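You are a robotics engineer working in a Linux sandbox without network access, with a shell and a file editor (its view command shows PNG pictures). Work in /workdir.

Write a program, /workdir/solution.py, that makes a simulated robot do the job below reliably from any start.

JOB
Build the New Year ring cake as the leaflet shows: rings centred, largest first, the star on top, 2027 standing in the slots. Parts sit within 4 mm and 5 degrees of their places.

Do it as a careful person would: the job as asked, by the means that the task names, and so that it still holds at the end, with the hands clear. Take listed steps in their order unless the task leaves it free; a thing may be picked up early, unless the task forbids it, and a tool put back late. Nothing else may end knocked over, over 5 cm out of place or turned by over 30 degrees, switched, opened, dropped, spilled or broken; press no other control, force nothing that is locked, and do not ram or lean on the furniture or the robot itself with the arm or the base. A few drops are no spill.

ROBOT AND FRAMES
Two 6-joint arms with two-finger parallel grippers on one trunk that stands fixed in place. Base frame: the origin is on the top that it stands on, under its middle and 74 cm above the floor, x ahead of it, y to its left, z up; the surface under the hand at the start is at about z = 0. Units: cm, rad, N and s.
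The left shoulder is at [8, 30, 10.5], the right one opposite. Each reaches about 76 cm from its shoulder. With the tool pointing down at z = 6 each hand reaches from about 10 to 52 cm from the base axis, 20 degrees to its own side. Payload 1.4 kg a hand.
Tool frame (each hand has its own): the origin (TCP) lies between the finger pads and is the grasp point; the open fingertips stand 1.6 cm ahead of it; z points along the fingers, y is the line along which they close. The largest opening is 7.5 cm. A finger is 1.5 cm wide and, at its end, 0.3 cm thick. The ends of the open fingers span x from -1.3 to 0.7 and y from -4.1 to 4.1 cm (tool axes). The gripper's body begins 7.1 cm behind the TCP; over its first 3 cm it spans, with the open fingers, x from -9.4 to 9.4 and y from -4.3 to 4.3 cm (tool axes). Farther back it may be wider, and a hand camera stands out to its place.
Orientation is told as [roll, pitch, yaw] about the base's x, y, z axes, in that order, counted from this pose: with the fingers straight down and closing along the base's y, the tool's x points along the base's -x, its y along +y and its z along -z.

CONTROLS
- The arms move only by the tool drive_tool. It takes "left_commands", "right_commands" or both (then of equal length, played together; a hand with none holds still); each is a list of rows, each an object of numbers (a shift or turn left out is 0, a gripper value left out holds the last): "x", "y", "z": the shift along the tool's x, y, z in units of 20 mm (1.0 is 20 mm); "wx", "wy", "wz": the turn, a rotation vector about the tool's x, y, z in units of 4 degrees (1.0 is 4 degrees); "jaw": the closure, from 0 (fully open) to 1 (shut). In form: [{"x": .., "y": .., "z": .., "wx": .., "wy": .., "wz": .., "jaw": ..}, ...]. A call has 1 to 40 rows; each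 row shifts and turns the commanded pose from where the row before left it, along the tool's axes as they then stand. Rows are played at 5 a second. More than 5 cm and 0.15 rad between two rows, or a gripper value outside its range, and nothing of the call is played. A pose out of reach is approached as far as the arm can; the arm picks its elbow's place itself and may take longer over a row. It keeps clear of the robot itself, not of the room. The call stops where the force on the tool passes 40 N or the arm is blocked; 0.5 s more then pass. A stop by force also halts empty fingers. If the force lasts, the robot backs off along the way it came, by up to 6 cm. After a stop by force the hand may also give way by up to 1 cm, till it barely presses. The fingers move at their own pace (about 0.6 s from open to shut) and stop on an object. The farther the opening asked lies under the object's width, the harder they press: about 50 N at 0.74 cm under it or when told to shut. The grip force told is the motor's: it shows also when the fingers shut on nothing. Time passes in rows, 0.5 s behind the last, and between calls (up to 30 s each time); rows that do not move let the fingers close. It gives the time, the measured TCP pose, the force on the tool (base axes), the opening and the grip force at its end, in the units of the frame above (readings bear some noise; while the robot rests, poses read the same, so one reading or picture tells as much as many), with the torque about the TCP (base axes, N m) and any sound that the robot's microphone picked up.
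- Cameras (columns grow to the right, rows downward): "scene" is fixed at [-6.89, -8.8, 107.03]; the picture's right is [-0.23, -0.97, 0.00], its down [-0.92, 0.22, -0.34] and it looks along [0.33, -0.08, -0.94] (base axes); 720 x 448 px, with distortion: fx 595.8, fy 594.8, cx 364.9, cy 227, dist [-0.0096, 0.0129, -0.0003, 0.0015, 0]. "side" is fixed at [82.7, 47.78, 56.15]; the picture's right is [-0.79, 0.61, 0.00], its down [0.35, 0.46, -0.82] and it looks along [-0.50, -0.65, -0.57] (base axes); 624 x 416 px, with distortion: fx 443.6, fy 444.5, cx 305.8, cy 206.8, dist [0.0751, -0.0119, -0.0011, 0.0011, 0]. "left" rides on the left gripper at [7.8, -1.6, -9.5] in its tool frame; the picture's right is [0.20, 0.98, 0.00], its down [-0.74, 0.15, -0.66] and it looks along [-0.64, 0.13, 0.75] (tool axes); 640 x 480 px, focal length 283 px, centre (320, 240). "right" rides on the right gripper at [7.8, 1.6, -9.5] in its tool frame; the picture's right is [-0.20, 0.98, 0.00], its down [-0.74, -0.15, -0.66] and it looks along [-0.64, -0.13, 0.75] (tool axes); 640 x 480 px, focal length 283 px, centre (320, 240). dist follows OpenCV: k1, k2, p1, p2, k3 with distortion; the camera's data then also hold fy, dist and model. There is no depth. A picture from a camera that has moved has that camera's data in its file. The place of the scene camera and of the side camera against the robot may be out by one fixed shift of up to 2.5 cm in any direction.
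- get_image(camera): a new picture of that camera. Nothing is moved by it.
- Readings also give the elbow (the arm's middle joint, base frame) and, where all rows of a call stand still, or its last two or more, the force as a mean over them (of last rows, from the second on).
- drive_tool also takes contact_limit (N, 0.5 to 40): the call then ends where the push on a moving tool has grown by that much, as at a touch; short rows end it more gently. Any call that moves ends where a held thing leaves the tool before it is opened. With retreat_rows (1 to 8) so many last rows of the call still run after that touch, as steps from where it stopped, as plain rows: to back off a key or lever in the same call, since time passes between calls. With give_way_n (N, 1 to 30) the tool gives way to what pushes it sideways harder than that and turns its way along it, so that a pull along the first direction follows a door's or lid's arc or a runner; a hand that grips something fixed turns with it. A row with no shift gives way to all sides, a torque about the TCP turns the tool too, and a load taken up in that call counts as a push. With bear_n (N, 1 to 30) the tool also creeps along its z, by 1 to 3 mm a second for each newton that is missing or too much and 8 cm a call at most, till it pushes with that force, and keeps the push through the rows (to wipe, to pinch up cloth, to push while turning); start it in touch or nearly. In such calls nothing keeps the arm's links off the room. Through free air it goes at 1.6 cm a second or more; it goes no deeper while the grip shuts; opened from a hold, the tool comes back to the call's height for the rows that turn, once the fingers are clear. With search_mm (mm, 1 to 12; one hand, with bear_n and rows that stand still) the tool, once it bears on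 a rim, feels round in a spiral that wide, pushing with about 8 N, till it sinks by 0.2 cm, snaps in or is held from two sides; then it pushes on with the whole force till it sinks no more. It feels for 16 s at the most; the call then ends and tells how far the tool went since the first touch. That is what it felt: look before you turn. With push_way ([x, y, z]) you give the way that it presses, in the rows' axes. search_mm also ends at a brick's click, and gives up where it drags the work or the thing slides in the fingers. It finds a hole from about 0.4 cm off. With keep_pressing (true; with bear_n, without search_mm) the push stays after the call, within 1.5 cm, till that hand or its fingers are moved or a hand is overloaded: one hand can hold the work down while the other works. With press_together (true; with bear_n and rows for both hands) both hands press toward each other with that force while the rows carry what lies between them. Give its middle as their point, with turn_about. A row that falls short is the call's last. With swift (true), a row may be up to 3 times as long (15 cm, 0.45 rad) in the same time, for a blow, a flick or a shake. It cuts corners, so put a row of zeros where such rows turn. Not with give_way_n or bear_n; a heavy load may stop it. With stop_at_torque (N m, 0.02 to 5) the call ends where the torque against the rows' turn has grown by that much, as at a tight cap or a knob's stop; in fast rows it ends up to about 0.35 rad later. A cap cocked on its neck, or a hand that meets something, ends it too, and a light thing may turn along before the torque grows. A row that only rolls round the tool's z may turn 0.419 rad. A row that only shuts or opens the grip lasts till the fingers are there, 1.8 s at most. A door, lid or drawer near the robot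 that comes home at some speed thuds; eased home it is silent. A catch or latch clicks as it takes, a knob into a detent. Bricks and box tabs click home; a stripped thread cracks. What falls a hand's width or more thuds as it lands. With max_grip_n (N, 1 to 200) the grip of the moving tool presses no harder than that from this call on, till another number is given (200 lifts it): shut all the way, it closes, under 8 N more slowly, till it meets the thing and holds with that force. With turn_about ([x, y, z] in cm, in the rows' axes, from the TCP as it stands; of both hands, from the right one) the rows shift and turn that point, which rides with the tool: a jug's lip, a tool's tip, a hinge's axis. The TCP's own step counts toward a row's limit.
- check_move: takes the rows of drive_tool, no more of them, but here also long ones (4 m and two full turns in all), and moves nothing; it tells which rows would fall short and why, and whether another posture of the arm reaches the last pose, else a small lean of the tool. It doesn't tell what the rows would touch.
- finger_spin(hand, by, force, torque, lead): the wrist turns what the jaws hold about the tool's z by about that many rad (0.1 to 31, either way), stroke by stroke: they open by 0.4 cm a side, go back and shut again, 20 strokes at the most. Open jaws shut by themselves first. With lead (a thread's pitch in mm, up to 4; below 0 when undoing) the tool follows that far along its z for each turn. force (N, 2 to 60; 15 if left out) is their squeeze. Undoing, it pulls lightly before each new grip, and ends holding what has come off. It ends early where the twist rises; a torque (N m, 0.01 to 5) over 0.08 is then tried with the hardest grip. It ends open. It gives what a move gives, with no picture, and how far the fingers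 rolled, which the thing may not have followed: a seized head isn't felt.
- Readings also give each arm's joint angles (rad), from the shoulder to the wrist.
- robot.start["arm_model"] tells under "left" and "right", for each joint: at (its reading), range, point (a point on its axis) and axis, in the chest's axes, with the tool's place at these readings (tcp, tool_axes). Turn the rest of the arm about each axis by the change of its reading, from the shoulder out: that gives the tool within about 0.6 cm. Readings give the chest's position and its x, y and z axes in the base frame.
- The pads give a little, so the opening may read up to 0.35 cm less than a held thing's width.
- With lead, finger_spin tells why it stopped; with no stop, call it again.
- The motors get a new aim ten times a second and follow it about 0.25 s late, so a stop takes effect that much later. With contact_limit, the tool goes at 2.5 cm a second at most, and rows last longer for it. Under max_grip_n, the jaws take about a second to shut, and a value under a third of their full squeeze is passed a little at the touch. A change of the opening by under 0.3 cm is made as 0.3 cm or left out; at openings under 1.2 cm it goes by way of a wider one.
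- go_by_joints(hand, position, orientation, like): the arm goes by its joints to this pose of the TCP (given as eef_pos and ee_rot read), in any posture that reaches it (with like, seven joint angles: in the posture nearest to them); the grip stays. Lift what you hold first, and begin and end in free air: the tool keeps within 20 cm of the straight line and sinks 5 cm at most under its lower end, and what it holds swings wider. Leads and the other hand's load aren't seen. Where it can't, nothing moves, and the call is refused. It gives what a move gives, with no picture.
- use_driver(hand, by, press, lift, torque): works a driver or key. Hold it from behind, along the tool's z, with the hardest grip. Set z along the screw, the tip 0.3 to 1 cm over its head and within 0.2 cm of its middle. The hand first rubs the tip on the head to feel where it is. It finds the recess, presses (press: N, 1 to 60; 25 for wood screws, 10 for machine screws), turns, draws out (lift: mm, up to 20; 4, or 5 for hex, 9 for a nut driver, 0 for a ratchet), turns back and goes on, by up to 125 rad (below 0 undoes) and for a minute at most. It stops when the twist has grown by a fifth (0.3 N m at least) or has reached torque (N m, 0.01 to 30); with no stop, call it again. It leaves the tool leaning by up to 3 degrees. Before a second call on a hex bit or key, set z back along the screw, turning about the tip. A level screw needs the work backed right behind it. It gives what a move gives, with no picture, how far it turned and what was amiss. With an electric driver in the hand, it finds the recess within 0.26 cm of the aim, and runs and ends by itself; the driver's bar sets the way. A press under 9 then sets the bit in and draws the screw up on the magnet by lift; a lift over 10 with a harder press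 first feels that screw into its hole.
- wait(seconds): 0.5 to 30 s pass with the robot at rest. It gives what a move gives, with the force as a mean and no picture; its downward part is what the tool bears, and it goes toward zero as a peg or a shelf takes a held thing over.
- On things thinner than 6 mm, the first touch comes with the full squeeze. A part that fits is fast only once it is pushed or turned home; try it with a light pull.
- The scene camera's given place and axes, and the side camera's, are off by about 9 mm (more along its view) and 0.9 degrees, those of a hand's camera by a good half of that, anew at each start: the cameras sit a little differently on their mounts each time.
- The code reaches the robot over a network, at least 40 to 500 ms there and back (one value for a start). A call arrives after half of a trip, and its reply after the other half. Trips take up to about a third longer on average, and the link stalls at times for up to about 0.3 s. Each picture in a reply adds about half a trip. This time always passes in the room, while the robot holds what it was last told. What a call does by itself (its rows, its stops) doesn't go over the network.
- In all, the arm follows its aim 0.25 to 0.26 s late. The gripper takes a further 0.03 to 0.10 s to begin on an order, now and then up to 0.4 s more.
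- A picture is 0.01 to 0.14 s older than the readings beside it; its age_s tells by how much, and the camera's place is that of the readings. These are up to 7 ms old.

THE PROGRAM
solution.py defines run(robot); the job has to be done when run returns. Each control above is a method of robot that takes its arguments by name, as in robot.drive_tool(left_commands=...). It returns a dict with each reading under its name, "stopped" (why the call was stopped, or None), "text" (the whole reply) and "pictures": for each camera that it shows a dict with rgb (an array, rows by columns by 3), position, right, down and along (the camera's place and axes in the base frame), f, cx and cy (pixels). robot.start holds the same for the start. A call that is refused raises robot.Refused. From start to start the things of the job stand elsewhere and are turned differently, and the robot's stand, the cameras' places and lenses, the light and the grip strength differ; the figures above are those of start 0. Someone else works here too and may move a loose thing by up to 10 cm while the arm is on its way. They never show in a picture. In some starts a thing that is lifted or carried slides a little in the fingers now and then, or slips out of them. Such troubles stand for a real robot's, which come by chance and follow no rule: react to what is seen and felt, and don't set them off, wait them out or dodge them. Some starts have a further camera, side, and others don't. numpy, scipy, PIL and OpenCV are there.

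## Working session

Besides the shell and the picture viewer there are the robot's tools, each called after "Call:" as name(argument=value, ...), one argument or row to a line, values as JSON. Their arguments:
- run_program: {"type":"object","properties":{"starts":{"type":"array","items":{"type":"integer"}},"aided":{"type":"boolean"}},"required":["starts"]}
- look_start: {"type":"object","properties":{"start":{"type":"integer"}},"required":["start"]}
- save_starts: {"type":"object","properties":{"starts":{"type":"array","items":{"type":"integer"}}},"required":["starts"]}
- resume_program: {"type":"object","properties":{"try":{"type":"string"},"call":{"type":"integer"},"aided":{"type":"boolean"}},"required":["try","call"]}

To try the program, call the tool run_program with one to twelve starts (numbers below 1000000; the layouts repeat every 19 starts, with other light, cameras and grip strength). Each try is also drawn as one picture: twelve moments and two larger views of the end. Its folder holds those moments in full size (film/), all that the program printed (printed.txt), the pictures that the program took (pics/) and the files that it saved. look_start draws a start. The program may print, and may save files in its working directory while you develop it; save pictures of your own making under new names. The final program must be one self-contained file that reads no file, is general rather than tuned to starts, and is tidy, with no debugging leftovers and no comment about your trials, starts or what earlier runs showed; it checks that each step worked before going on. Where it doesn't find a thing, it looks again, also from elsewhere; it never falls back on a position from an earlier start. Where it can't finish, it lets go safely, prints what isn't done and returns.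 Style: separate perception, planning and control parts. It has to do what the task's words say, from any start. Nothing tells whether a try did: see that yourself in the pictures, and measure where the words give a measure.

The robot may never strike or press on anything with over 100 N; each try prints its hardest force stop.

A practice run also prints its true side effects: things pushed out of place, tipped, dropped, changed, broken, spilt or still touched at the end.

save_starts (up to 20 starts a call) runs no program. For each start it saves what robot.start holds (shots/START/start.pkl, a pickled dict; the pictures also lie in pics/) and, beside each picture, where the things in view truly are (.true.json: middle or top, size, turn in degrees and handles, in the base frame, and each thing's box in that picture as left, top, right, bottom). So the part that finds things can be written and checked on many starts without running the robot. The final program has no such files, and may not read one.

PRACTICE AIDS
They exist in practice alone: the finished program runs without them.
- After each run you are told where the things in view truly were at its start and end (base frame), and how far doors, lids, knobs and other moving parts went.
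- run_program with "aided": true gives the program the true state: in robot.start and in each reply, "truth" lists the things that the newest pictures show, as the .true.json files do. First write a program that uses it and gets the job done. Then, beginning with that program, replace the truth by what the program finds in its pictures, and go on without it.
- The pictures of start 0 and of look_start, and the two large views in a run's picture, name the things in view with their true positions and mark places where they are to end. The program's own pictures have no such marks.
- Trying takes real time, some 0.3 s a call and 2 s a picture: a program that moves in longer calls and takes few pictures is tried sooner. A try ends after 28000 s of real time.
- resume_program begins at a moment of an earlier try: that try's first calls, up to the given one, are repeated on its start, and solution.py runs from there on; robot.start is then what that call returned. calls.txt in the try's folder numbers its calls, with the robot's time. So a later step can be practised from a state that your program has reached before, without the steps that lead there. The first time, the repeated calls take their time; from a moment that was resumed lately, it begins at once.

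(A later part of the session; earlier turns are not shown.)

```bash
cd /workdir && cat src/40_view.py src/42_board.py src/44_ring.py
```

```text
# ======================================================================================
# Perception: pictures and the fitting of outlines
# ======================================================================================

DOUGH_HUE = np.array([0.34, 0.62])


def blurred(image, sigma=0.7):
    return cv2.GaussianBlur(image.astype(np.float32), (0, 0), sigma)


class View:
    """A picture, its camera's pose in the world and the pixels that the hand hides."""

    def __init__(self, picture, pose):
        self.rgb = picture["rgb"].astype(np.float32)
        self.pose = pose
        self.focal = np.array([picture["f"], picture.get("fy", picture["f"])])
        self.centre = np.array([picture["cx"], picture["cy"]]) - 0.5
        self.distortion = picture.get("dist", [0.0, 0.0])
        self.hidden = np.zeros(self.rgb.shape[:2], np.uint8)

    @property
    def eye(self):
        return origin(self.pose)

    @cached_property
    def warmth(self):
        """Red against blue, free of shading: high on cake and gold, low on slate and trays."""
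        red, blue = self.rgb[..., 0], self.rgb[..., 2]
        return blurred((red - blue) / (red + blue + 20))

    @cached_property
    def glow(self):
        """Red less blue in linear light, in which a blurred edge keeps its place."""
        linear = (self.rgb / 255) ** 2.2
        return blurred(linear[..., 0] - linear[..., 2])

    @cached_property
    def hue(self):
        """Red against green and green against blue, as logarithms."""
        levels = np.log(blurred(self.rgb) + 6)
        return levels[..., :2] - levels[..., 1:]

    @cached_property
    def dough(self):
        """About 1 on the rings, half that on gold and wood, and 0 on all that is grey."""
        return np.clip((self.hue / DOUGH_HUE).min(2), 0, 1.2)

    @cached_property
    def blue(self):
        return np.log(blurred(self.rgb[..., 2], 0.6) + 20)

    @cached_property
    def cocoa(self):
        """High on what is dark and reddish."""
        return self.hue @ np.float32([0.8, -0.3]) - 0.4 * np.log(blurred(self.rgb[..., 1]) + 20)

    @cached_property
    def golden(self):
        return self.hue[..., 1] - 0.5 * self.hue[..., 0]

    @cached_property
    def icing(self):
        """High on and near thin white lines."""
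        lines = cv2.morphologyEx(self.blue, cv2.MORPH_TOPHAT, np.ones((7, 7), np.uint8))
        return blurred(np.clip(lines / 0.3, 0, 1), 2.0)

    @cached_property
    def brightness(self):
        return blurred(self.rgb.max(2) / 255, 0.6)

    def pixels(self, points):
        local = apply(inverse(self.pose), points)
        flat = local[..., :2] / np.maximum(local[..., 2:], 0.5)
        if self.distortion[0]:
            square = np.minimum((flat ** 2).sum(-1, keepdims=True), 1.5)
            flat = flat * (1 + self.distortion[0] * square + self.distortion[1] * square ** 2)
        return flat * self.focal + self.centre

    def nearest(self, image, pixels):
        rows, columns = self.hidden.shape
        return image[np.clip(pixels[..., 1] + 0.5, 0, rows - 1).astype(int),
                     np.clip(pixels[..., 0] + 0.5, 0, columns - 1).astype(int)]

    def sample(self, image, pixels):
        return cv2.remap(image, pixels.astype(np.float32), None, cv2.INTER_LINEAR,
                         borderMode=cv2.BORDER_REPLICATE)

    def shows(self, pixels):
        inside = ((pixels > 3) & (pixels < np.array(self.hidden.shape[::-1]) - 4)).all(-1)
        return inside & (self.nearest(self.hidden, pixels) == 0)

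    def hide(self, points, border=3):
        """Marks the pixels that a convex body with these corners covers."""
        hull = cv2.convexHull(np.clip(self.pixels(points), -3000, 3000).round().astype(np.int32))
        cv2.fillPoly(self.hidden, [hull], 1)
        cv2.polylines(self.hidden, [hull], True, 1, 2 * border + 1)

    def hide_hand(self, tool, opening):
        for sign, names in itertools.product((-1, 1), (
                ("tip", "nail", "knee", "heel", "back"),
                ("knee", "shoulder", "back", "root", "far root", "far shoulder"))):
            corners = np.array([FINGER[name] for name in names])
            self.hide(apply(tool, (corners + (0, opening / 2, 0)) * (1, sign, 1)))
        self.hide(apply(tool, np.stack(grid((-8.8, 0.0), (-6.5, 6.5), (-12.0, -5.4)), -1)))


@dataclass
class Outline:
    """Points on a thing's edges, the edges' directions, the way inward and each edge's kind."""

    points: np.ndarray
    along: np.ndarray
    inward: np.ndarray
    kind: np.ndarray = 0

    def __post_init__(self):
        self.kind = np.broadcast_to(self.kind, len(self.points))

    @staticmethod
    def line(start, end, inward, count, trim=0.1, kind=0):
        start, end = np.array(start, float), np.array(end, float)
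        shares = trim + (1 - 2 * trim) * (np.arange(count) + 0.5) / count
        return Outline(start + np.outer(shares, end - start),
                       np.tile(unit(end - start), (count, 1)), np.tile(inward, (count, 1)), kind)

    @staticmethod
    def join(pieces):
        return Outline(*map(np.concatenate, zip(*(vars(piece).values() for piece in pieces))))

    def __getitem__(self, chosen):
        return Outline(*(values[chosen] for values in vars(self).values()))

    def seen_in(self, view, pose):
        """The pixels of the points, and unit normals there that point inward."""
        pixels = view.pixels(apply(pose, self.points))
        along = unit(view.pixels(apply(pose, self.points + 0.01 * self.along)) - pixels)
        inward = view.pixels(apply(pose, self.points + 0.01 * self.inward)) - pixels
        normals = along[:, ::-1] * (1, -1)
        return pixels, normals * np.where((normals * inward).sum(1) < 0, -1, 1)[:, None]


def outline_in(view, model, pose):
    """What the view shows of a model's outline."""
    outline = model.outline(apply(np.linalg.inv(pose), view.eye))
    return outline[view.shows(view.pixels(apply(pose, outline.points)))]


@dataclass
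class Fit:
    """A measured pose, and how many of the outline's visible points bear it out."""

    pose: np.ndarray
    values: np.ndarray
    covariance: np.ndarray = None
    count: int = 0
    share: float = 0.0


def scan(view, image, pixels, normals, reach, margin):
    """The image along each normal, in half pixels, out to reach and a margin more."""
    offsets = np.arange(-reach - margin, reach + margin + 0.01, 0.5)
    return view.sample(image, pixels[:, None] + normals[:, None] * offsets[:, None])


def find_peaks(values):
    """For each scan, the offset (px) of its peak from its middle, and the peak's height."""
    best = values.argmax(1)
    inner = np.clip(best, 1, values.shape[1] - 2)
    before, peak, after = (values[np.arange(len(best)), inner + k] for k in (-1, 0, 1))
    fraction = np.clip(0.5 * (before - after) / np.minimum(before - 2 * peak + after, -1e-9), -1, 1)
    return (inner + fraction - (values.shape[1] - 1) / 2) / 2, np.where(best == inner, peak, 0.0)


def find_steps(view, image, pixels, normals, reach):
    profile = scan(view, image, pixels, normals, reach, 1)
    return find_peaks(profile[:, 4:] - profile[:, :-4])


def around(pose):
    return lambda values: pose @ from_step(values)


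def fit_outline(view, model, place, spread, reaches, values=None):
    """Moves a model till its outline lies on the picture's edges.

    place gives the model's pose for some values, which are expected within spread of zero.
    reaches are the distances (px) within which edges are sought, round by round.
    """
    spread = np.asarray(spread, float)
    values = np.zeros(len(spread)) if values is None else values
    stiffness = np.diag(spread ** -2)
    for reach in reaches:
        pose = place(values)
        outline = outline_in(view, model, pose)
        if len(outline.points) < 8:
            return Fit(pose, values)
        pixels, normals = outline.seen_in(view, pose)
        offsets, found = model.edges(view, pose, outline, pixels, normals, reach)
        targets = pixels + normals * offsets[:, None]
        scale = max(model.roughness, reach / 5)
        for _ in range(4):
            poses = place(values + 1e-4 * np.eye(len(values) + 1, len(values), -1))
            errors = ((targets - view.pixels(apply(poses, outline.points))) * normals).sum(-1)
            error, slope = errors[0], (errors[0] - errors[1:]) / 1e-4
            weighted = slope * found / (1 + (error / scale) ** 2) / (2 * scale) ** 2
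            information = weighted @ slope.T + stiffness
            values = values + np.linalg.solve(information, weighted @ error - stiffness @ values)
    agreeing = found & (np.abs(error) < 2 * model.roughness)
    return Fit(place(values), values, np.linalg.inv(information), agreeing.sum(), agreeing.mean())


def search(view, model, place, spread, values=None, count=1500):
    """The values within spread for which the model scores best, by ever narrower draws."""
    random = np.random.default_rng(0)
    best = np.zeros((1, len(spread))) if values is None else values[None]
    for share in (1.0, 0.35, 0.12):
        outline = model.outline(apply(np.linalg.inv(place(best[0])), view.eye))
        outline = outline[::1 + len(outline.points) // 130]
        drawn = best[np.arange(count) % len(best)]
        drawn = np.vstack([best, drawn + random.normal(size=drawn.shape) * spread * share])
        best = drawn[np.argsort(-model.score(view, outline, place(drawn)))[:12]]
    return best[0]


def mean_shown(view, pixels, values):
    """The mean over the points in view; at least half of all points count."""
    shown = view.shows(pixels)
    return (values * shown).sum(-1) / np.maximum(shown.sum(-1), 0.5 * shown.shape[-1] + 1e-9)


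def contrast(view, image, outline, poses, depth, limit=np.inf):
    """For each pose, the mean rise of the image across the outline."""
    inner, outer = (view.pixels(apply(poses, outline.points + sign * depth * outline.inward))
                    for sign in (1, -1))
    rise = np.clip(view.nearest(image, inner) - view.nearest(image, outer), -limit, limit)
    return mean_shown(view, inner, rise * view.shows(outer))


# ======================================================================================
# Perception: the fingers and the board
# ======================================================================================


class FingerModel:
    """The silhouettes of both open fingers in the tool frame."""

    roughness = 0.4
    EDGES = (("tip", "nail", 2, (0, 0, 1)), ("nail", "knee", 8, (0, 1, 0)),
             ("knee", "shoulder", 16, (0, 1, 0)), ("tip", "heel", 5, (0, -1, 0)),
             ("heel", "back", 16, (0, -1, 0)))

    def __init__(self, opening):
        self.opening = opening

    def outline(self, eye):
        pieces = []
        for sign, (start, end, count, outward) in itertools.product((-1, 1), self.EDGES):
            ends = (np.array([FINGER[start], FINGER[end]]) + (0, self.opening / 2, 0))
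            pieces.append(Outline.line(*ends * (1, sign, 1), np.multiply(outward, (1, sign, 1)),
                                       count))
        return Outline.join(pieces)

    def edges(self, view, pose, outline, pixels, normals, reach):
        offsets, size = find_steps(view, view.brightness, pixels, normals, reach)
        return offsets, size > 0.05


def measure_mount(pictures, side, opening):
    """The camera's pose in the tool frame, from the fingers as it sees them in every picture."""
    blend = dict(pictures[0], rgb=np.mean([picture["rgb"] for picture in pictures], 0))
    view = View(blend, nominal_mount(side))
    model = FingerModel(opening)
    shifts = shift(*grid(span(1.8, 0.15), span(1.8, 0.15), span(1.8, 0.3)))
    scores = contrast(view, np.minimum(view.brightness, 0.55), model.outline(None), shifts, 0.15)
    fit = fit_outline(view, model, from_step, [1.0] * 3 + [0.008] * 3, (6, 4, 3, 2, 2),
                      to_step(shifts[scores.argmax()]))
    return inverse(fit.pose) @ view.pose, fit.share


class BoardModel:
    """The slate board with its gold disc; x points from the slots to the disc."""

    roughness = 0.35

    def outline(self, eye):
        radial = circle(120)
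        pieces = [Outline(radial * DISC_RADIUS + (DISC_AHEAD, 0, BOARD_TOP + 0.08),
                          np.cross(UP, radial), -radial)]
        for outward in circle(4):
            middle = outward * (*BOARD_HALF, 0)
            half = np.cross(UP, outward) * (*BOARD_HALF, 0)
            if (eye - middle) @ outward < 0:
                middle = middle + BOARD_TOP * UP
            else:
                middle = middle + (BOARD_TOP - 0.87) * UP
            pieces.append(Outline.line(middle - half, middle + half, outward, 40, 0.02))
        return Outline.join(pieces)

    def edges(self, view, pose, outline, pixels, normals, reach):
        image, least = (view.glow, 0.025) if reach < 5 else (view.warmth, 0.05)
        offsets, size = find_steps(view, image, pixels, normals, reach)
        return offsets, size > least


def measure_board(view, guess, doubt):
    """The board's pose as this view has it, sought within doubt (cm) of the guess."""
    model = BoardModel()
    if doubt > 1.0:
        poses = guess @ upright(*grid(span(doubt, 0.8), span(doubt, 0.8), span(doubt / 3, 1.5),
                                      span(doubt / 50, 0.06)))
        outline = model.outline(apply(inverse(guess), view.eye))[::4]
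        guess = poses[contrast(view, view.warmth, outline, poses, 0.7).argmax()]
    return fit_outline(view, model, around(guess), [3.0] * 3 + [0.1] * 3, (16, 12, 8, 4, 3, 2))


# ======================================================================================
# Perception: rings
# ======================================================================================

SILHOUETTE, ICING = 0, 1


def likeness(hues, hue):
    """1 for the given hue, falling to 0 for others."""
    return np.exp(-0.5 * (((hues - hue) / (0.11, 0.2)) ** 2).sum(-1))


class RingModel:
    """The inner and outer silhouette of a ring, and the wave of icing round its outside."""

    roughness = 0.6
    SECTION = np.array([(-0.15, 0.0), (-0.01, 0.2), (0.0, 0.8), (-0.45, 1.4),
                        (-1.18, 1.4), (-1.52, 0.82), (-1.5, 0.22), (-1.32, 0.0)])
    WAVE = np.array([(0.01, 0.28), (0.06, 0.47), (0.01, 0.83), (-0.2, 1.21), (-0.33, 1.35)])

    def __init__(self, ring):
        self.radius = ring.radius
        self.middle = ring.middle
        self.waves = ring.waves
        self.radial = circle(int(30 + 9 * ring.radius))
        self.crest = self.radial * ring.middle + RING_HEIGHT * UP

    def silhouette(self, eye):
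        section = self.SECTION + (self.radius, 0)
        radius, height = section.T
        bearing = np.arctan2(radius - (self.radial @ eye)[:, None], eye[2] - height)
        pieces = []
        for sign in (1, -1):
            touched = section[(sign * bearing).argmax(1)]
            points = self.radial * touched[:, :1] + UP * touched[:, 1:]
            along = unit(np.roll(points, -1, 0) - np.roll(points, 1, 0))
            slope = sign * (sign * bearing).max(1)[:, None]
            inward = -sign * (self.radial * np.cos(slope) + UP * np.sin(slope))
            pieces.append(Outline(points, along, inward, SILHOUETTE))
        return Outline.join(pieces)

    def icing(self, eye):
        radial = circle(8 * self.waves)
        offset, height = np.tile(self.WAVE[[2, 3, 4, 3, 2, 1, 0, 1]].T, self.waves)
        corners = radial * (self.radius + offset)[:, None] + np.outer(height, UP)
        points = (corners + np.roll(corners, -1, 0)) / 2
        along = unit(np.roll(corners, -1, 0) - corners)
        outward = unit(points - radial * self.middle - 0.6 * UP)
        wave = Outline(points, along, np.cross(along, outward), ICING)
        return wave[(outward * unit(eye - points)).sum(1) > 0.25]

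    def outline(self, eye):
        outline = Outline.join([self.silhouette(eye), self.icing(eye)])
        rays = outline.points + np.multiply.outer(np.arange(0.8, 2 * self.radius, 0.5),
                                                  unit(eye - outline.points))
        covered = np.hypot(length(rays[..., :2]) - self.middle, rays[..., 2] - 0.68) < 0.64
        return outline[~covered.any(0)]

    def edges(self, view, pose, outline, pixels, normals, reach):
        crest = view.pixels(apply(pose, self.crest))
        hues = view.nearest(view.hue, crest)[view.shows(crest)]
        hues = np.vstack([hues[likeness(hues, DOUGH_HUE) > 0.2], DOUGH_HUE])
        dough = np.sqrt(likeness(scan(view, view.hue, pixels, normals, reach, 1),
                                 np.median(hues, 0)))
        offsets, rise = find_peaks(dough[:, 4:] - dough[:, :-4])
        blue = scan(view, view.blue, pixels, normals, reach, 3)
        lines, height = find_peaks(blue[:, 6:-6] - np.maximum(blue[:, :-12], blue[:, 12:]))
        icing = outline.kind == ICING
        return np.where(icing, lines, offsets), np.where(icing, height > 0.12, rise > 0.15)

    def score(self, view, outline, poses):
        icing = view.pixels(apply(poses, outline.points[outline.kind == ICING]))
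        return (contrast(view, view.dough, outline[outline.kind == SILHOUETTE], poses, 0.3)
                + 0.5 * mean_shown(view, icing, view.nearest(view.icing, icing)))

    def seek(self, view, place, spread):
        """Fits the ring by search and then by its edges; the last value turns its icing."""
        spread = np.r_[spread[:-1], np.pi / self.waves]
        values = search(view, self, place, spread)
        spread[-1] = 10.0
        trials = values + np.outer(np.arange(16) * np.pi / 8 / self.waves, np.eye(len(spread))[-1])
        outline = outline_in(view, self, place(values))
        values = trials[self.score(view, outline, place(trials)).argmax()]
        return fit_outline(view, self, place, spread, (8, 5, 3, 2), values)
```

```bash
cd /workdir && cat src/46_solid.py src/48_parts_seen.py src/70_arm.py
```

```text
# ======================================================================================
# Perception: the star and the figures
# ======================================================================================

NOTHING, CREAM, CHOCOLATE, GOLD = range(4)


def slab(corners, thickness):
    """The corners of an upright plate, from (right, up) pairs as seen from its front."""
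    return np.array([(x, -right, up) for right, up in corners
                     for x in (-thickness / 2, thickness / 2)])


def stroke(one_side, other_side, thickness=0.8):
    pairs = list(zip(one_side, other_side))
    return [slab([*a, *b], thickness) for a, b in zip(pairs, pairs[1:])]


def bar(left, right, bottom, top, thickness=0.8):
    return slab(itertools.product((left, right), (bottom, top)), thickness)


def turned(*profile):
    """The corners of a round body, from (radius, height) pairs."""
    return np.vstack([circle(20) * radius + height * UP for radius, height in profile])


def star_pieces():
    rim = circle(10)[:, [1, 0]] * np.tile([[2.26], [1.02]], (5, 1)) + (0, 4.56)
    points = [slab([(0, 4.56), rim[k - 1], rim[k], rim[k + 1]], 0.68) for k in range(0, 10, 2)]
    stand = [turned((0.93, 0.0), (0.93, 1.0)), turned((1.7, 1.0), (1.7, 1.9), (0.4, 2.5)),
             turned((0.45, 2.4), (0.45, 3.6))]
    return [(piece, GOLD) for piece in points] + [(piece, CHOCOLATE) for piece in stand]


def figure_pieces(digit):
    if digit == "0":
        right, up = np.sin(np.arange(11) * np.pi / 5), np.cos(np.arange(11) * np.pi / 5)
        strokes = stroke(zip(1.72 * right, 3.16 + 2.62 * up), zip(0.85 * right, 3.16 + 1.68 * up))
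        strokes.append(bar(-0.73, 0.73, 0.78, 1.25))
    elif digit == "2":
        strokes = stroke([(-1.7, 4.27), (-1.02, 5.41), (0.04, 5.75), (1.08, 5.33), (1.58, 4.36),
                          (1.28, 3.35), (-0.82, 1.12)],
                         [(-1.01, 3.88), (-0.48, 4.74), (0, 4.91), (0.46, 4.74), (0.75, 4.32),
                          (0.61, 3.83), (-1.72, 1.52)])
        strokes += [bar(-1.72, 1.64, 1.1, 1.88), bar(-0.73, 0.73, 0.78, 1.25)]
    else:
        strokes = stroke([(1.72, 5.65), (-0.13, 0.92)], [(0.87, 5.72), (-0.98, 0.92)])
        strokes += [bar(-1.71, 1.7, 5.04, 5.82), bar(-0.6, 0.35, 0.78, 1.2)]
    return [(piece, CREAM) for piece in strokes] + [(bar(-1.71, 1.71, 0, 0.8, 0.82), CHOCOLATE)]


def rail_pieces():
    section = [(0.0, 1.05), (0.0, 1.6), (0.11, 1.81), (0.43, 1.66), (0.3, 1.05)]
    sides = enumerate([(0.5, 1.37), (1.84, 0.61)] * 2)
    return [(apply(upright(SLOT_AHEAD, sideways, 0, side * np.pi / 2),
                   [(gap + out, end, z) for out, z in section for end in (-half, half)]), GOLD)
            for (side, (gap, half)), sideways in itertools.product(sides, SLOT_SIDEWAYS)]


class SolidModel:
    """The edges between the materials of a body that is made of convex pieces."""

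    roughness = 0.5

    def __init__(self, pieces, lowest=0.0, step=0.22):
        self.pieces = [corners for corners, _ in pieces]
        self.materials = np.array([material for _, material in pieces] + [NOTHING])
        self.hulls = [ConvexHull(corners) for corners in self.pieces]
        samples = []
        for hull, material in zip(self.hulls, self.materials):
            normals = hull.equations[:, :3]
            for (face, corner), other in np.ndenumerate(hull.neighbors):
                if face < other and normals[face] @ normals[other] < 0.9999:
                    start, end = hull.points[np.delete(hull.simplices[face], corner)]
                    count = int(np.ceil(length(end - start) / step))
                    inward = -unit(normals[face] + normals[other])
                    samples.append((Outline.line(start, end, inward, count, 0.0, material),
                                    np.tile(normals[[face, other]], (count, 1, 1))))
        edges = Outline.join([edge for edge, _ in samples])
        high = edges.points[:, 2] >= lowest
        self.all_edges = edges[high]
        self.normals = np.vstack([normals for _, normals in samples])[high]

    def first_hit(self, eye, points):
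        """On the rays through the points: the first material, and how far before the point."""
        rays = unit(points - eye)
        depths = []
        for hull in self.hulls:
            slope = rays @ hull.equations[:, :3].T + 1e-12
            crossing = -(hull.equations @ np.r_[eye, 1]) / slope
            enters = np.where(slope < 0, crossing, 0).max(1)
            leaves = np.where(slope > 0, crossing, np.inf).min(1)
            depths.append(np.where(enters < leaves, enters, np.inf))
        depths.append(np.full(len(points), 1e6))
        return self.materials[np.argmin(depths, 0)], length(points - eye) - np.min(depths, 0)

    def outline(self, eye):
        facing = (self.normals * (eye - self.all_edges.points)[:, None]).sum(-1) > 0
        rim = self.all_edges[facing.any(1)]
        across = unit(np.cross(rim.along, eye - rim.points))
        rim.inward = across * np.sign((across * rim.inward).sum(1))[:, None]
        _, before = self.first_hit(eye, rim.points)
        inner, outer = (self.first_hit(eye, rim.points + depth * rim.inward)[0]
                        for depth in (0.04, -0.04))
        farther = self.first_hit(eye, rim.points - 0.2 * rim.inward)[0]
        return rim[(before < 0.05) & (inner == rim.kind) & (outer != inner) & (farther == outer)]

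    @staticmethod
    def features(view, kinds):
        images = {CREAM: view.blue, CHOCOLATE: view.cocoa, GOLD: view.golden}
        return [(kinds == kind, image) for kind, image in images.items() if (kinds == kind).any()]

    def edges(self, view, pose, outline, pixels, normals, reach):
        offsets, rise = np.zeros((2, len(pixels)))
        for chosen, image in self.features(view, outline.kind):
            offsets[chosen], rise[chosen] = find_steps(view, image, pixels[chosen],
                                                       normals[chosen], reach)
        return offsets, rise > 0.1

    def score(self, view, outline, poses):
        return sum(chosen.mean() * contrast(view, image, outline[chosen], poses, 0.18, 0.5)
                   for chosen, image in self.features(view, outline.kind))

    def seek(self, view, place, spread):
        return fit_outline(view, self, place, spread, (5, 3, 2, 2),
                           search(view, self, place, spread))


# ======================================================================================
# Perception: parts at rest and in the hand
# ======================================================================================


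@cache
def model_of(part, in_holder=False):
    if isinstance(part, Ring):
        return RingModel(part)
    if isinstance(part, Star):
        return SolidModel(star_pieces(), PEG_LENGTH * in_holder)
    return SolidModel(figure_pieces(part.digit), 0.75 * in_holder)


@cache
def rail_model():
    return SolidModel(rail_pieces(), BOARD_TOP)


def hide_part(view, part, pose):
    if isinstance(part, Ring):
        pieces = [turned((part.radius, 0.0), (part.radius, RING_HEIGHT))]
    else:
        pieces = model_of(part).pieces
    for corners in pieces:
        view.hide(apply(pose, corners), 2)


def measure_resting(view, part, guess, doubt, tilt=0.02):
    """The fit of a part that stands within doubt (cm) and tilt of the guess."""
    model = model_of(part, tilt_of(guess) < 0.5)
    if not isinstance(part, Ring):
        spread = np.array([doubt, doubt, 0.1 + 2 * tilt, tilt, tilt, 0.03 + doubt / 10])
        return model.seek(view, around(guess), spread)
    spread = np.array([doubt, doubt, 0.15 + 5 * tilt, tilt, tilt, 1.0])
    fit = model.seek(view, lambda values: guess @ from_step(values * (1, 1, 1, 1, 1, 0))
                     @ turn("z", values[..., 5]), spread)
    fit.pose = fit.pose @ turn("z", -fit.values[5])
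    return fit


def straightened(pose):
    """The pose without a tilt that is too slight to be told from the errors of measuring."""
    return levelled(pose, pose[2, 3]) if tilt_of(pose) < 0.06 else pose


class Held:
    """Follows a part in the fingers from picture to picture.

    Its values are a step from the planned pinch, a soft part's squash, the direction of
    that, and the turn of a ring's icing.
    """

    SLIP = np.array([0.3, 0.08, 0.3, 0.06, 0.1, 0.05, 0.05, 0.1, 1.0])
    RING_DRIFT = np.array([0.05, 0.05, 0.1, 0.04, 0.015, 0.03, 0.02, 0.05, 0.02])
    SOLID_DRIFT = np.array([0.08, 0.04, 0.06, 0.015, 0.03, 0.02, 1e-4, 1e-4, 1e-4])

    def __init__(self, part, grip, planned, reached):
        self.part = part
        self.pinch = grip.pinch
        self.planned = inverse(planned) @ grip.pinch
        step = to_step(inverse(self.planned) @ inverse(reached) @ grip.pinch)
        self.values = np.r_[step * (1, 0, 1, 0, 1, 0), part.squash, 0.0, 0.0]
        soft = isinstance(part, Ring)
        self.drift = self.RING_DRIFT if soft else self.SOLID_DRIFT
        self.slip = self.SLIP if soft else np.r_[self.SLIP[:6], self.drift[6:]]

    @property
    def squash(self):
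        return self.values[6]

    @property
    def grasp(self):
        """The tool's pose on the part as that will lie when it is let go."""
        return self.pinch @ inverse(self.planned @ from_step(self.values[:6]))

    def shape(self, values):
        squash = np.tile(np.eye(4), values.shape[:-1] + (1, 1))
        squash[..., 1, 1] = values[..., 6]
        squash = turn("z", values[..., 7]) @ squash @ turn("z", -values[..., 7])
        return (self.planned @ from_step(values[..., :6]) @ squash @ inverse(self.pinch)
                @ turn("z", values[..., 8]))

    def update(self, view, tool, may_jump=True):
        """Measures the part anew; returns the share of its outline that the view bears out."""
        def place(change):
            return tool @ self.shape(self.values + change)

        model = model_of(self.part)
        fit = fit_outline(view, model, place, self.drift, (5, 3, 2))
        if may_jump:
            jumped = model.seek(view, place, self.slip)
            fit = jumped if jumped.count > 1.2 * fit.count + 3 else fit
        if fit.share > 0.45:
            self.values = self.values + fit.values
        return fit.share


# ======================================================================================
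# Control: one arm
# ======================================================================================


class Arm:
    """Moves one arm to true tool poses, leading each joint by what its friction takes."""

    FRICTION = np.array([0.005, 0.005, 0.011, 0.010, 0.010, 0.008])
    LOAD_FRICTION = np.array([0.0, 0.25, 0.0, 0.0, 0.0, 0.0])
    PRESLIDE = np.array([0.0032, 0.001, 0.0005, 0.0015, 0.003, 0.0015])

    def __init__(self, robot, side):
        self.robot = robot
        self.side = side
        self.foot = shift(*robot.start["arm_model"][side]["point"][0][:2])
        self.calibration = Calibration(self.foot, nominal_mount(side))
        self.friction = self.FRICTION
        self.start_up_cost = 2.0
        self.note(robot.start)
        self.aim = self.readings

    def note(self, reply):
        pose = shift(*reply[f"{self.side}_eef_pos"])
        pose[:3, :3] = Rotation.from_euler("xyz", reply[f"{self.side}_ee_rot"]).as_matrix()
        self.readings = backward(inverse(self.foot) @ pose @ FINGERS_DOWN)
        self.opening = reply[f"{self.side}_gripper_width"]

    @property
    def tool(self):
        return self.calibration.tool(self.readings)

    @property
    def joints(self):
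        return self.calibration.true_joints(self.readings)

    def solve(self, tools):
        return backward(inverse(self.calibration.base()) @ tools)

    def anchor(self, readings):
        """Gives the arm an absolute aim, from which later rows count."""
        pose = self.foot @ forward(readings) @ FINGERS_DOWN
        angles = Rotation.from_matrix(pose[:3, :3]).as_euler("xyz")
        self.note(self.robot.go_by_joints(hand=self.side, position=origin(pose).tolist(),
                                          orientation=angles.tolist()))
        self.aim = readings

    def play(self, rows, **options):
        for first in range(0, len(rows), 40):
            reply = self.robot.drive_tool(**{f"{self.side}_commands": rows[first:first + 40]},
                                          **options)
            self.note(reply)
            if reply["stopped"]:
                self.aim = self.readings
                raise Trouble(f"the {self.side} arm was stopped: {reply['stopped']}")

    def load_factor(self, readings):
        return 1 + self.LOAD_FRICTION * np.abs(gravity_torques(readings))

    def follow(self, path, opening=None):
        """Runs through true joint angles, one row for each."""
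        wanted = self.calibration.readings(np.asarray(path))
        steps = np.diff([self.readings, *wanted], axis=0)
        lead, aims = self.aim - self.readings, [self.aim]
        for readings, step, band in zip(wanted, steps, self.friction * self.load_factor(wanted)):
            stuck = np.abs(readings - self.readings) < 0.025
            full = np.sign(step) * np.maximum(band, stuck * np.sign(step) * lead)
            lead = full + (lead - full) * np.exp(-np.abs(step) / self.PRESLIDE)
            aims.append(readings + lead)
        poses = forward(aims)
        moves = to_step(inverse(poses[:-1]) @ poses[1:]) / np.repeat([2.0, np.radians(4)], 3)
        rows = [dict(zip(("x", "y", "z", "wx", "wy", "wz"), move.tolist())) for move in moves]
        if opening is not None:
            rows[0]["jaw"] = float(np.clip(1 - opening / FULL_OPENING, 0, 1))
        self.aim = aims[-1]
        self.play(rows)
        return steps[-3:].sum(0)

    def travel(self, corners, opening=None, speed=3.0, learn=True):
        """Goes through postures on straight lines in joint space, easing in and out."""
        corners = np.array([self.joints, *corners])
        dense = np.vstack([np.linspace(a, b, 20, endpoint=False)
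                           for a, b in zip(corners, corners[1:])] + [corners[-1:]])
        poses = forward(dense)
        moves = to_step(inverse(poses[:-1]) @ poses[1:])
        way = np.r_[0, np.cumsum(np.maximum(length(moves[:, :3]), 32 * length(moves[:, 3:])))]
        count = int(np.ceil(way[-1] / speed)) + 3
        pace = np.minimum(1, np.minimum((np.arange(count) + 1) / 2,
                                        0.14 * (count - np.arange(count)) ** 1.5))
        marks = np.cumsum(pace) / pace.sum() * way[-1]
        path = np.stack([np.interp(marks, way, column) for column in dense.T], -1)
        last = self.follow(path, opening)
        if learn:
            met = np.sign(last) * (self.aim - self.readings) / self.load_factor(self.readings)
            met = np.clip(met, 0.4 * self.FRICTION, 2.0 * self.FRICTION)
            self.friction = self.friction + 0.15 * (met - self.friction) * (np.abs(last) > 0.015)

    def line(self, tool, opening=None, speed=1.5, learn=True):
        """Goes straight to a tool pose."""
        corners = self.solve(between(self.tool, tool, np.linspace(0, 1, 5)[1:]))
        if joint_margin(corners).min() < -0.2:
            raise Trouble(f"the {self.side} arm cannot reach")
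        self.travel(corners, opening, speed, learn)

    def settle(self, tool, tolerance=0.08, tries=4):
        """Works the joints to where the tool is within tolerance (cm) of the pose."""
        for _ in range(tries):
            error = to_step(inverse(tool) @ self.tool)
            if length(error[:3]) < tolerance and length(error[3:]) < 0.015:
                break
            now, goal = self.joints, self.solve(tool)
            goal = np.where(np.abs(goal - now) > 0.0008, goal, now)
            self.follow([(now + goal) / 2, goal])

    def set_opening(self, opening, **options):
        jaw = float(np.clip(1 - opening / FULL_OPENING, 0, 1))
        self.play([{"jaw": jaw}], **options)

    def picture(self):
        return self.robot.get_image(camera=self.side)["pictures"][self.side]

    def look(self):
        view = View(self.picture(), self.calibration.camera(self.readings))
        view.hide_hand(self.tool, self.opening)
        return view


class Trouble(Exception):
    """A step did not go as it should."""
```

```bash
cd /workdir && cat src/60_plan.py
```

```text
# ======================================================================================
# Planning
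# ======================================================================================

CLUTTER_TOP = 2.0
NEIGHBOURS_TOP = 14.0
POLE = (0.0, 0.0, 5.0, 200.0)
HOME_GROUND = np.array([(-15, 65, 0), (-15, -65, 0), (30, 45, 0), (30, -45, 0)])
REGRASP_COST = 8.0
NUDGE = 1.0


def region_around(point_lists):
    return ConvexHull(np.vstack(point_lists)[:, :2]).equations


def outside(region, points):
    return (points[..., :2] @ region[:, :2].T + region[:, 2]).max(-1)


def hand_spheres(side, opening):
    """Spheres (x, y, z, radius) in the tool frame that enclose the hand but for its tips."""
    half = opening / 2
    finger = [(0.0, half + 0.3, -1.0, 0.7), (-2.3, half, -1.2, 0.5), (-4.7, half, -3.8, 0.5),
              (0.0, half + 1.0, -3.5, 0.9), (0.0, half + 1.8, -5.8, 1.0)]
    fingers = [(x, sign * y, z, radius) for x, y, z, radius in finger for sign in (-1, 1)]
    body = [(x, y, -7.2, 1.7) for x in (-7.8, -4.4, -1.0) for y in (-3.3, 0.0, 3.3)]
    camera = [(*apply(nominal_mount(side), (0, 0, -1.2)), 3.0), (3.5, 0.0, -10.5, 2.8)]
    return np.array(fingers + body + camera + [(-4.4, 0, -12.0, 4.0), (-4.4, 0, -17.0, 4.5)])


@dataclass
class Surroundings:
    """What the hand keeps clear of: upright columns (x, y, radius, top), the low clutter
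    outside the patch where the job's things stand, and the tall clutter outside the reserve."""

    columns: np.ndarray
    patch: np.ndarray
    reserve: np.ndarray

    def clearance(self, centres, radii):
        x, y, radius, top = self.columns.T
        aside = np.hypot(centres[..., :1] - x, centres[..., 1:2] - y) - radius
        above = centres[..., 2:] - top
        apart = np.where((aside > 0) & (above > 0), np.hypot(aside, above), np.maximum(aside, above))
        return (np.minimum(apart.min(-1), centres[..., 2] - CLUTTER_TOP) - radii).min(-1)

    def overhang(self, centres, radii):
        """How far the hand stands out into space where unknown things may be."""
        height = centres[..., 2]
        near, far = (outside(region, centres) + radii - 0.2 * height
                     for region in (self.patch, self.reserve))
        return np.maximum(np.minimum(near, NEIGHBOURS_TOP + radii - height), far).max(-1)


class Table:
    """What is known of the board, the parts and the ground that they stand on."""

    def __init__(self, feet):
        self.feet = feet
        self.board = None
        self.rings = [Ring(level) for level in range(RING_COUNT)]
        self.star = Star()
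        self.figures = [Figure(digit, slot) for slot, digit in enumerate(YEAR)]
        self.parts = [*self.rings, self.star, *self.figures]
        self.ground = [apply(foot, 8 * circle(8)) for foot in feet]
        self.trays = []

    def map_ground(self):
        """Takes the ground under the board and under the parts found so far as known."""
        found = [part for part in self.parts if not part.lost]
        self.ground.append(apply(self.board, np.stack(grid((-14, 14), (-13, 13), (0,)), -1)))
        self.ground += [origin(part.pose) + (part.radius + 2) * circle(12) for part in found]

    def map_trays(self):
        """The rings to either side of the board mark out a tray."""
        for side in (-1, 1):
            rims = [origin(ring.pose) + ring.radius * circle(12) for ring in self.rings if not
                    ring.lost and side * apply(inverse(self.board), origin(ring.pose))[1] > 0]
            self.trays += [region_around(rims)] if rims else []

    def room(self, without=None, moved=None):
        poses = {part: part.pose for part in self.parts
                 if part.pose is not None and part is not without} | (moved or {})
        columns = [column for part, pose in poses.items() for column in part.columns(pose)]
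        columns += [POLE] + [(*origin(foot)[:2], 3.5, 9.0) for foot in self.feet]
        return Surroundings(np.array(columns), region_around(self.ground),
                            region_around(self.ground + [HOME_GROUND]))

    def free_spots(self, part):
        """Places on the trays where the part can be put down for a while."""
        spots = origin(self.board) + np.stack(grid(span(40, 3), span(54, 3), (TRAY_TOP,)), -1)
        on_tray = np.any([outside(tray, spots) < -part.radius for tray in self.trays], 0)
        x, y, radius, _ = self.room(part).columns.T
        apart = (np.hypot(spots[:, :1] - x, spots[:, 1:2] - y) - radius).min(1)
        return spots[on_tray & (apart > part.radius + 1.5)]


def room_for(arm, joints, room, opening, load=None):
    """The clearance of the arm in these postures, and its overhang."""
    frames = [arm.calibration.base() @ frame for frame in link_frames(np.nan_to_num(joints))]
    spheres = hand_spheres(arm.side, opening)
    if load is not None:
        spheres = np.vstack([spheres, load])
    forearm = np.stack([origin(frames[3]), (origin(frames[2]) + origin(frames[3])) / 2], -2)
    centres = np.concatenate([apply(frames[6], spheres[:, :3]), forearm], -2)
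    radii = np.r_[spheres[:, 3], 5.0, 4.0]
    return room.clearance(centres, radii), room.overhang(centres, radii)


def own_clearance(arm, joints):
    return self_clearance(arm.calibration.readings(np.nan_to_num(joints))) - 0.4


def posture_cost(arm, tools, room, opening):
    """How awkward it is for the arm to hold these tool poses; infinite where it cannot."""
    joints = arm.solve(tools)
    margin = joint_margin(arm.calibration.readings(joints))
    cost = np.full(margin.shape, np.inf)
    usable = margin > 0.02
    joints, margin = joints[usable], margin[usable]
    clearance, overhang = room_for(arm, joints, room, opening)
    own = own_clearance(arm, joints)
    cost[usable] = (4 * np.maximum(0.25 - margin, 0) + 0.15 * joints[:, 5] ** 2
                    + 0.5 * (joints[:, 4] - np.pi / 2) ** 2
                    + np.maximum(2.0 - clearance, 0) ** 2 / 2 + np.maximum(1.0 - own, 0)
                    + np.maximum(overhang - 1.0, 0) / 2
                    + np.where((clearance < -0.3) | (own < 0) | (overhang > 7.0), np.inf, 0))
    return cost


def lifted(tools, height):
    return shift(z=height) @ tools


def standing_back(arm, tool, room, opening):
    """A pose behind a lifted tool pose, for a wider view, as far as the arm has room."""
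    back, up = grid(np.arange(0.0, 5.1, 1.0), (0.0, 1.0, 2.0))
    tools = shift(z=up) @ tool @ shift(z=-back)
    return tools[(posture_cost(arm, tools, room, opening) - 0.5 * back + 0.1 * up).argmin()]


def handling_cost(arm, part, poses, grip, room):
    """For each way to hold the part and each pose of it, the cost to take it or set it down."""
    tools = poses @ grip.poses[:, None]
    stages = [(tools, grip.opening), (tools, grip.width), (lifted(tools, part.lift), grip.opening)]
    if part.swing:
        stages += [(lifted(poses @ part.swung(share) @ grip.poses[:, None], height), grip.width)
                   for share, height in ((0.5, 0.0), (1.0, part.lift))]
    cost = np.max([posture_cost(arm, stage, room, opening) for stage, opening in stages], 0)
    return cost + 4 * tilt_of(tools @ FINGERS_DOWN) ** 2


@dataclass
class Transfer:
    """How an arm moves a part: as if turned by stance, with the tool at grasp, to the goal."""

    arm: "Arm"
    grip: Grip
    grasp: np.ndarray
    stance: np.ndarray
    goal: np.ndarray
    cost: float


def plan_transfer(arms, part, goals, room, extra=0.0):
    """The cheapest way to bring the part to one of the goals, each with its extra cost."""
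    plans = []
    stances = (part.symmetries[:, None] @ part.play).reshape(-1, 4, 4)
    starts = part.pose @ stances
    nearby = length(origin(goals) - origin(part.pose)) < NUDGE
    turning = ((0.05 + 50 * nearby) * wrap(yaw_of(starts)[:, None] - yaw_of(goals)) ** 2
               + 12 * tilt_of(stances)[:, None])
    for arm, grip in itertools.product(arms, part.grips):
        take, put = (handling_cost(arm, part, poses, grip, room) for poses in (starts, goals))
        rolls = [np.nan_to_num(arm.solve(poses @ grip.poses[:, None]))[..., 5]
                 for poses in (starts, goals)]
        cost = (take[:, :, None] + (put + extra)[:, None] + grip.cost + arm.start_up_cost
                + turning + part.swing * (rolls[0][:, :, None] - rolls[1][:, None]) ** 2)
        grasp, start, goal = np.unravel_index(cost.argmin(), cost.shape)
        plans.append(Transfer(arm, grip, grip.poses[grasp], stances[start], goals[goal],
                              cost.min()))
    return min(plans, key=lambda plan: plan.cost)


def plan_move(arms, table, part):
    """The next transfer: to the goal, or to a free spot from which another grasp leads there."""
    room, spots = table.room(part), table.free_spots(part)
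    goals = part.goal(table.board) @ part.symmetries
    direct = plan_transfer(arms, part, goals, room)
    if direct.cost < REGRASP_COST or not len(spots):
        return direct
    spots = spots[::1 + len(spots) // 20]
    stops = (shift(*spots.T)[:, None] @ Ring.symmetries[::2]).reshape(-1, 4, 4)
    onward = np.min([(handling_cost(arm, part, stops, grip, room) + grip.cost + arm.start_up_cost
                      + handling_cost(arm, part, goals, grip, room).min(1, keepdims=True)).min(0)
                     for arm, grip in itertools.product(arms, part.grips)], 0)
    staged = plan_transfer(arms, part, stops, room, onward + REGRASP_COST)
    return min(direct, staged, key=lambda plan: plan.cost)


def plan_figures(arms, table):
    """The figures, each with a slot for its digit, in the order that is easiest to place."""
    def goal(figure, slot):
        return shift(*apply(table.board, (0, SLOT_SIDEWAYS[slot] - SLOT_SIDEWAYS[figure.slot], 0))
                     - origin(table.board)) @ figure.goal(table.board)

    @cache
    def cost(figure, slot, done):
        room = table.room(figure, {other: goal(other, place) for other, place in done})
        return min(plan_transfer(arms, figure, goal(figure, slot)[None], room).cost, 25.0)

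    sharings = [list(zip(table.figures, slots)) for slots in itertools.permutations(range(4))
                if all(YEAR[slot] == figure.digit for figure, slot in zip(table.figures, slots))]
    orders = [order for pairs in sharings for order in itertools.permutations(pairs)]
    return min(orders, key=lambda order: sum(cost(*pair, frozenset(order[:index]))
                                             for index, pair in enumerate(order)))


def plan_view(arm, target, distance, room):
    """A posture whose camera looks down on the target as steeply as may be."""
    tools = aiming(arm, target, *grid((distance, distance + 4.0), span(2.4, 0.2),
                                      np.arange(-0.6, 0.7, 0.1), span(0.6, 0.2)))
    slant = np.arccos(unit(origin(tools @ arm.calibration.mount()) - target)[:, 2])
    cost = posture_cost(arm, tools, room, FULL_OPENING) + 10 * slant ** 2
    return arm.solve(tools[cost.argmin()])


def raised(arm, joints, height):
    """A posture with the tool at this height, leaning out and drawn in only as needed."""
    tool = forward(joints)
    if tool[2, 3] >= height:
        return joints
    lean, inward = grid(np.arange(0, 0.9, 0.1), np.arange(-6.0, 22.0, 2.0))
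    plane = upright(tool[0, 3], tool[1, 3], tool[2, 3], joints[0])
    postures = backward(plane @ shift(-inward, 0, height - tool[2, 3]) @ turn("y", -lean)
                        @ inverse(plane) @ tool)
    cost = np.where(joint_margin(postures) > 0.06, 20 * lean + np.abs(inward), np.inf)
    return postures[cost.argmin()] if np.isfinite(cost.min()) else joints


def plan_route(arm, goal, room, opening, load=None):
    """The corners of the shortest joint-space route that keeps well clear of everything."""
    start = arm.joints
    routes = [[goal]]
    for height in range(8, 37, 4):
        first, second = raised(arm, start, height), raised(arm, goal, height)
        routes += [[first, goal], [second, goal], [first, second, goal]]

    def cost(route):
        joints = np.vstack([np.linspace(a, b, 20) for a, b in zip([start] + route, route)])
        way = np.r_[0, np.cumsum(length(np.diff(origin(forward(joints)), axis=0)))]
        clearance, overhang = room_for(arm, joints, room, opening, load)
        wanted = np.minimum(clearance[0] + 0.3 * way, clearance[-1] + 0.3 * (way[-1] - way))
        allowed = max(overhang[0], overhang[-1], 1.0)
        return (way[-1] + 60 * max((np.minimum(wanted, 3.5) - clearance).max(), 0)
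                + 100 * max(-own_clearance(arm, joints).min(), 0)
                + 10 * max(overhang.max() - allowed, 0))

    return min(routes, key=cost)


def aiming(arm, target, distance, yaw, pitch, roll=0.0, pixel=(0.0, -100.0)):
    """Tool poses whose camera has the target at this distance and offset from its centre."""
    tools = turn("z", yaw) @ turn("y", pitch) @ turn("x", roll) @ FINGERS_DOWN
    mount = arm.calibration.mount()
    ray = mount[:3, :3] @ unit(np.array([*pixel, 283.0]))
    offset = origin(mount) + np.multiply.outer(distance, ray)
    tools[..., :3, 3] = target - (tools[..., :3, :3] @ offset[..., None])[..., 0]
    return tools


def plan_calibration(arm, board, room, count=9):
    """Postures, as unlike as may be, that all have the board in view from a safe height."""
    tools = aiming(arm, origin(board), *grid((23.0, 28.0, 34.0, 40.0), span(2.4, 0.4),
                                             (-0.7, -0.45, -0.2, 0.05), (-0.3, 0.0, 0.3)))
    joints = arm.solve(tools)
    joints = joints[(joint_margin(joints) > 0.1) & (np.abs(joints[:, 5]) < 1.7)]
    clearance, overhang = room_for(arm, joints, room, FULL_OPENING)
    joints = joints[(clearance > 5.0) & (overhang < 0.0) & (own_clearance(arm, joints) > 2.0)]
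    scaled = joints * (1.0, 1.5, 1.5, 1.5, 1.5, 0.7)
    chosen = [length(scaled - np.median(scaled, 0)).argmin()]
    while len(chosen) < count:
        chosen.append(length(scaled[:, None] - scaled[chosen]).min(1).argmax())
    return sorted(joints[chosen], key=lambda posture: posture[5])
```

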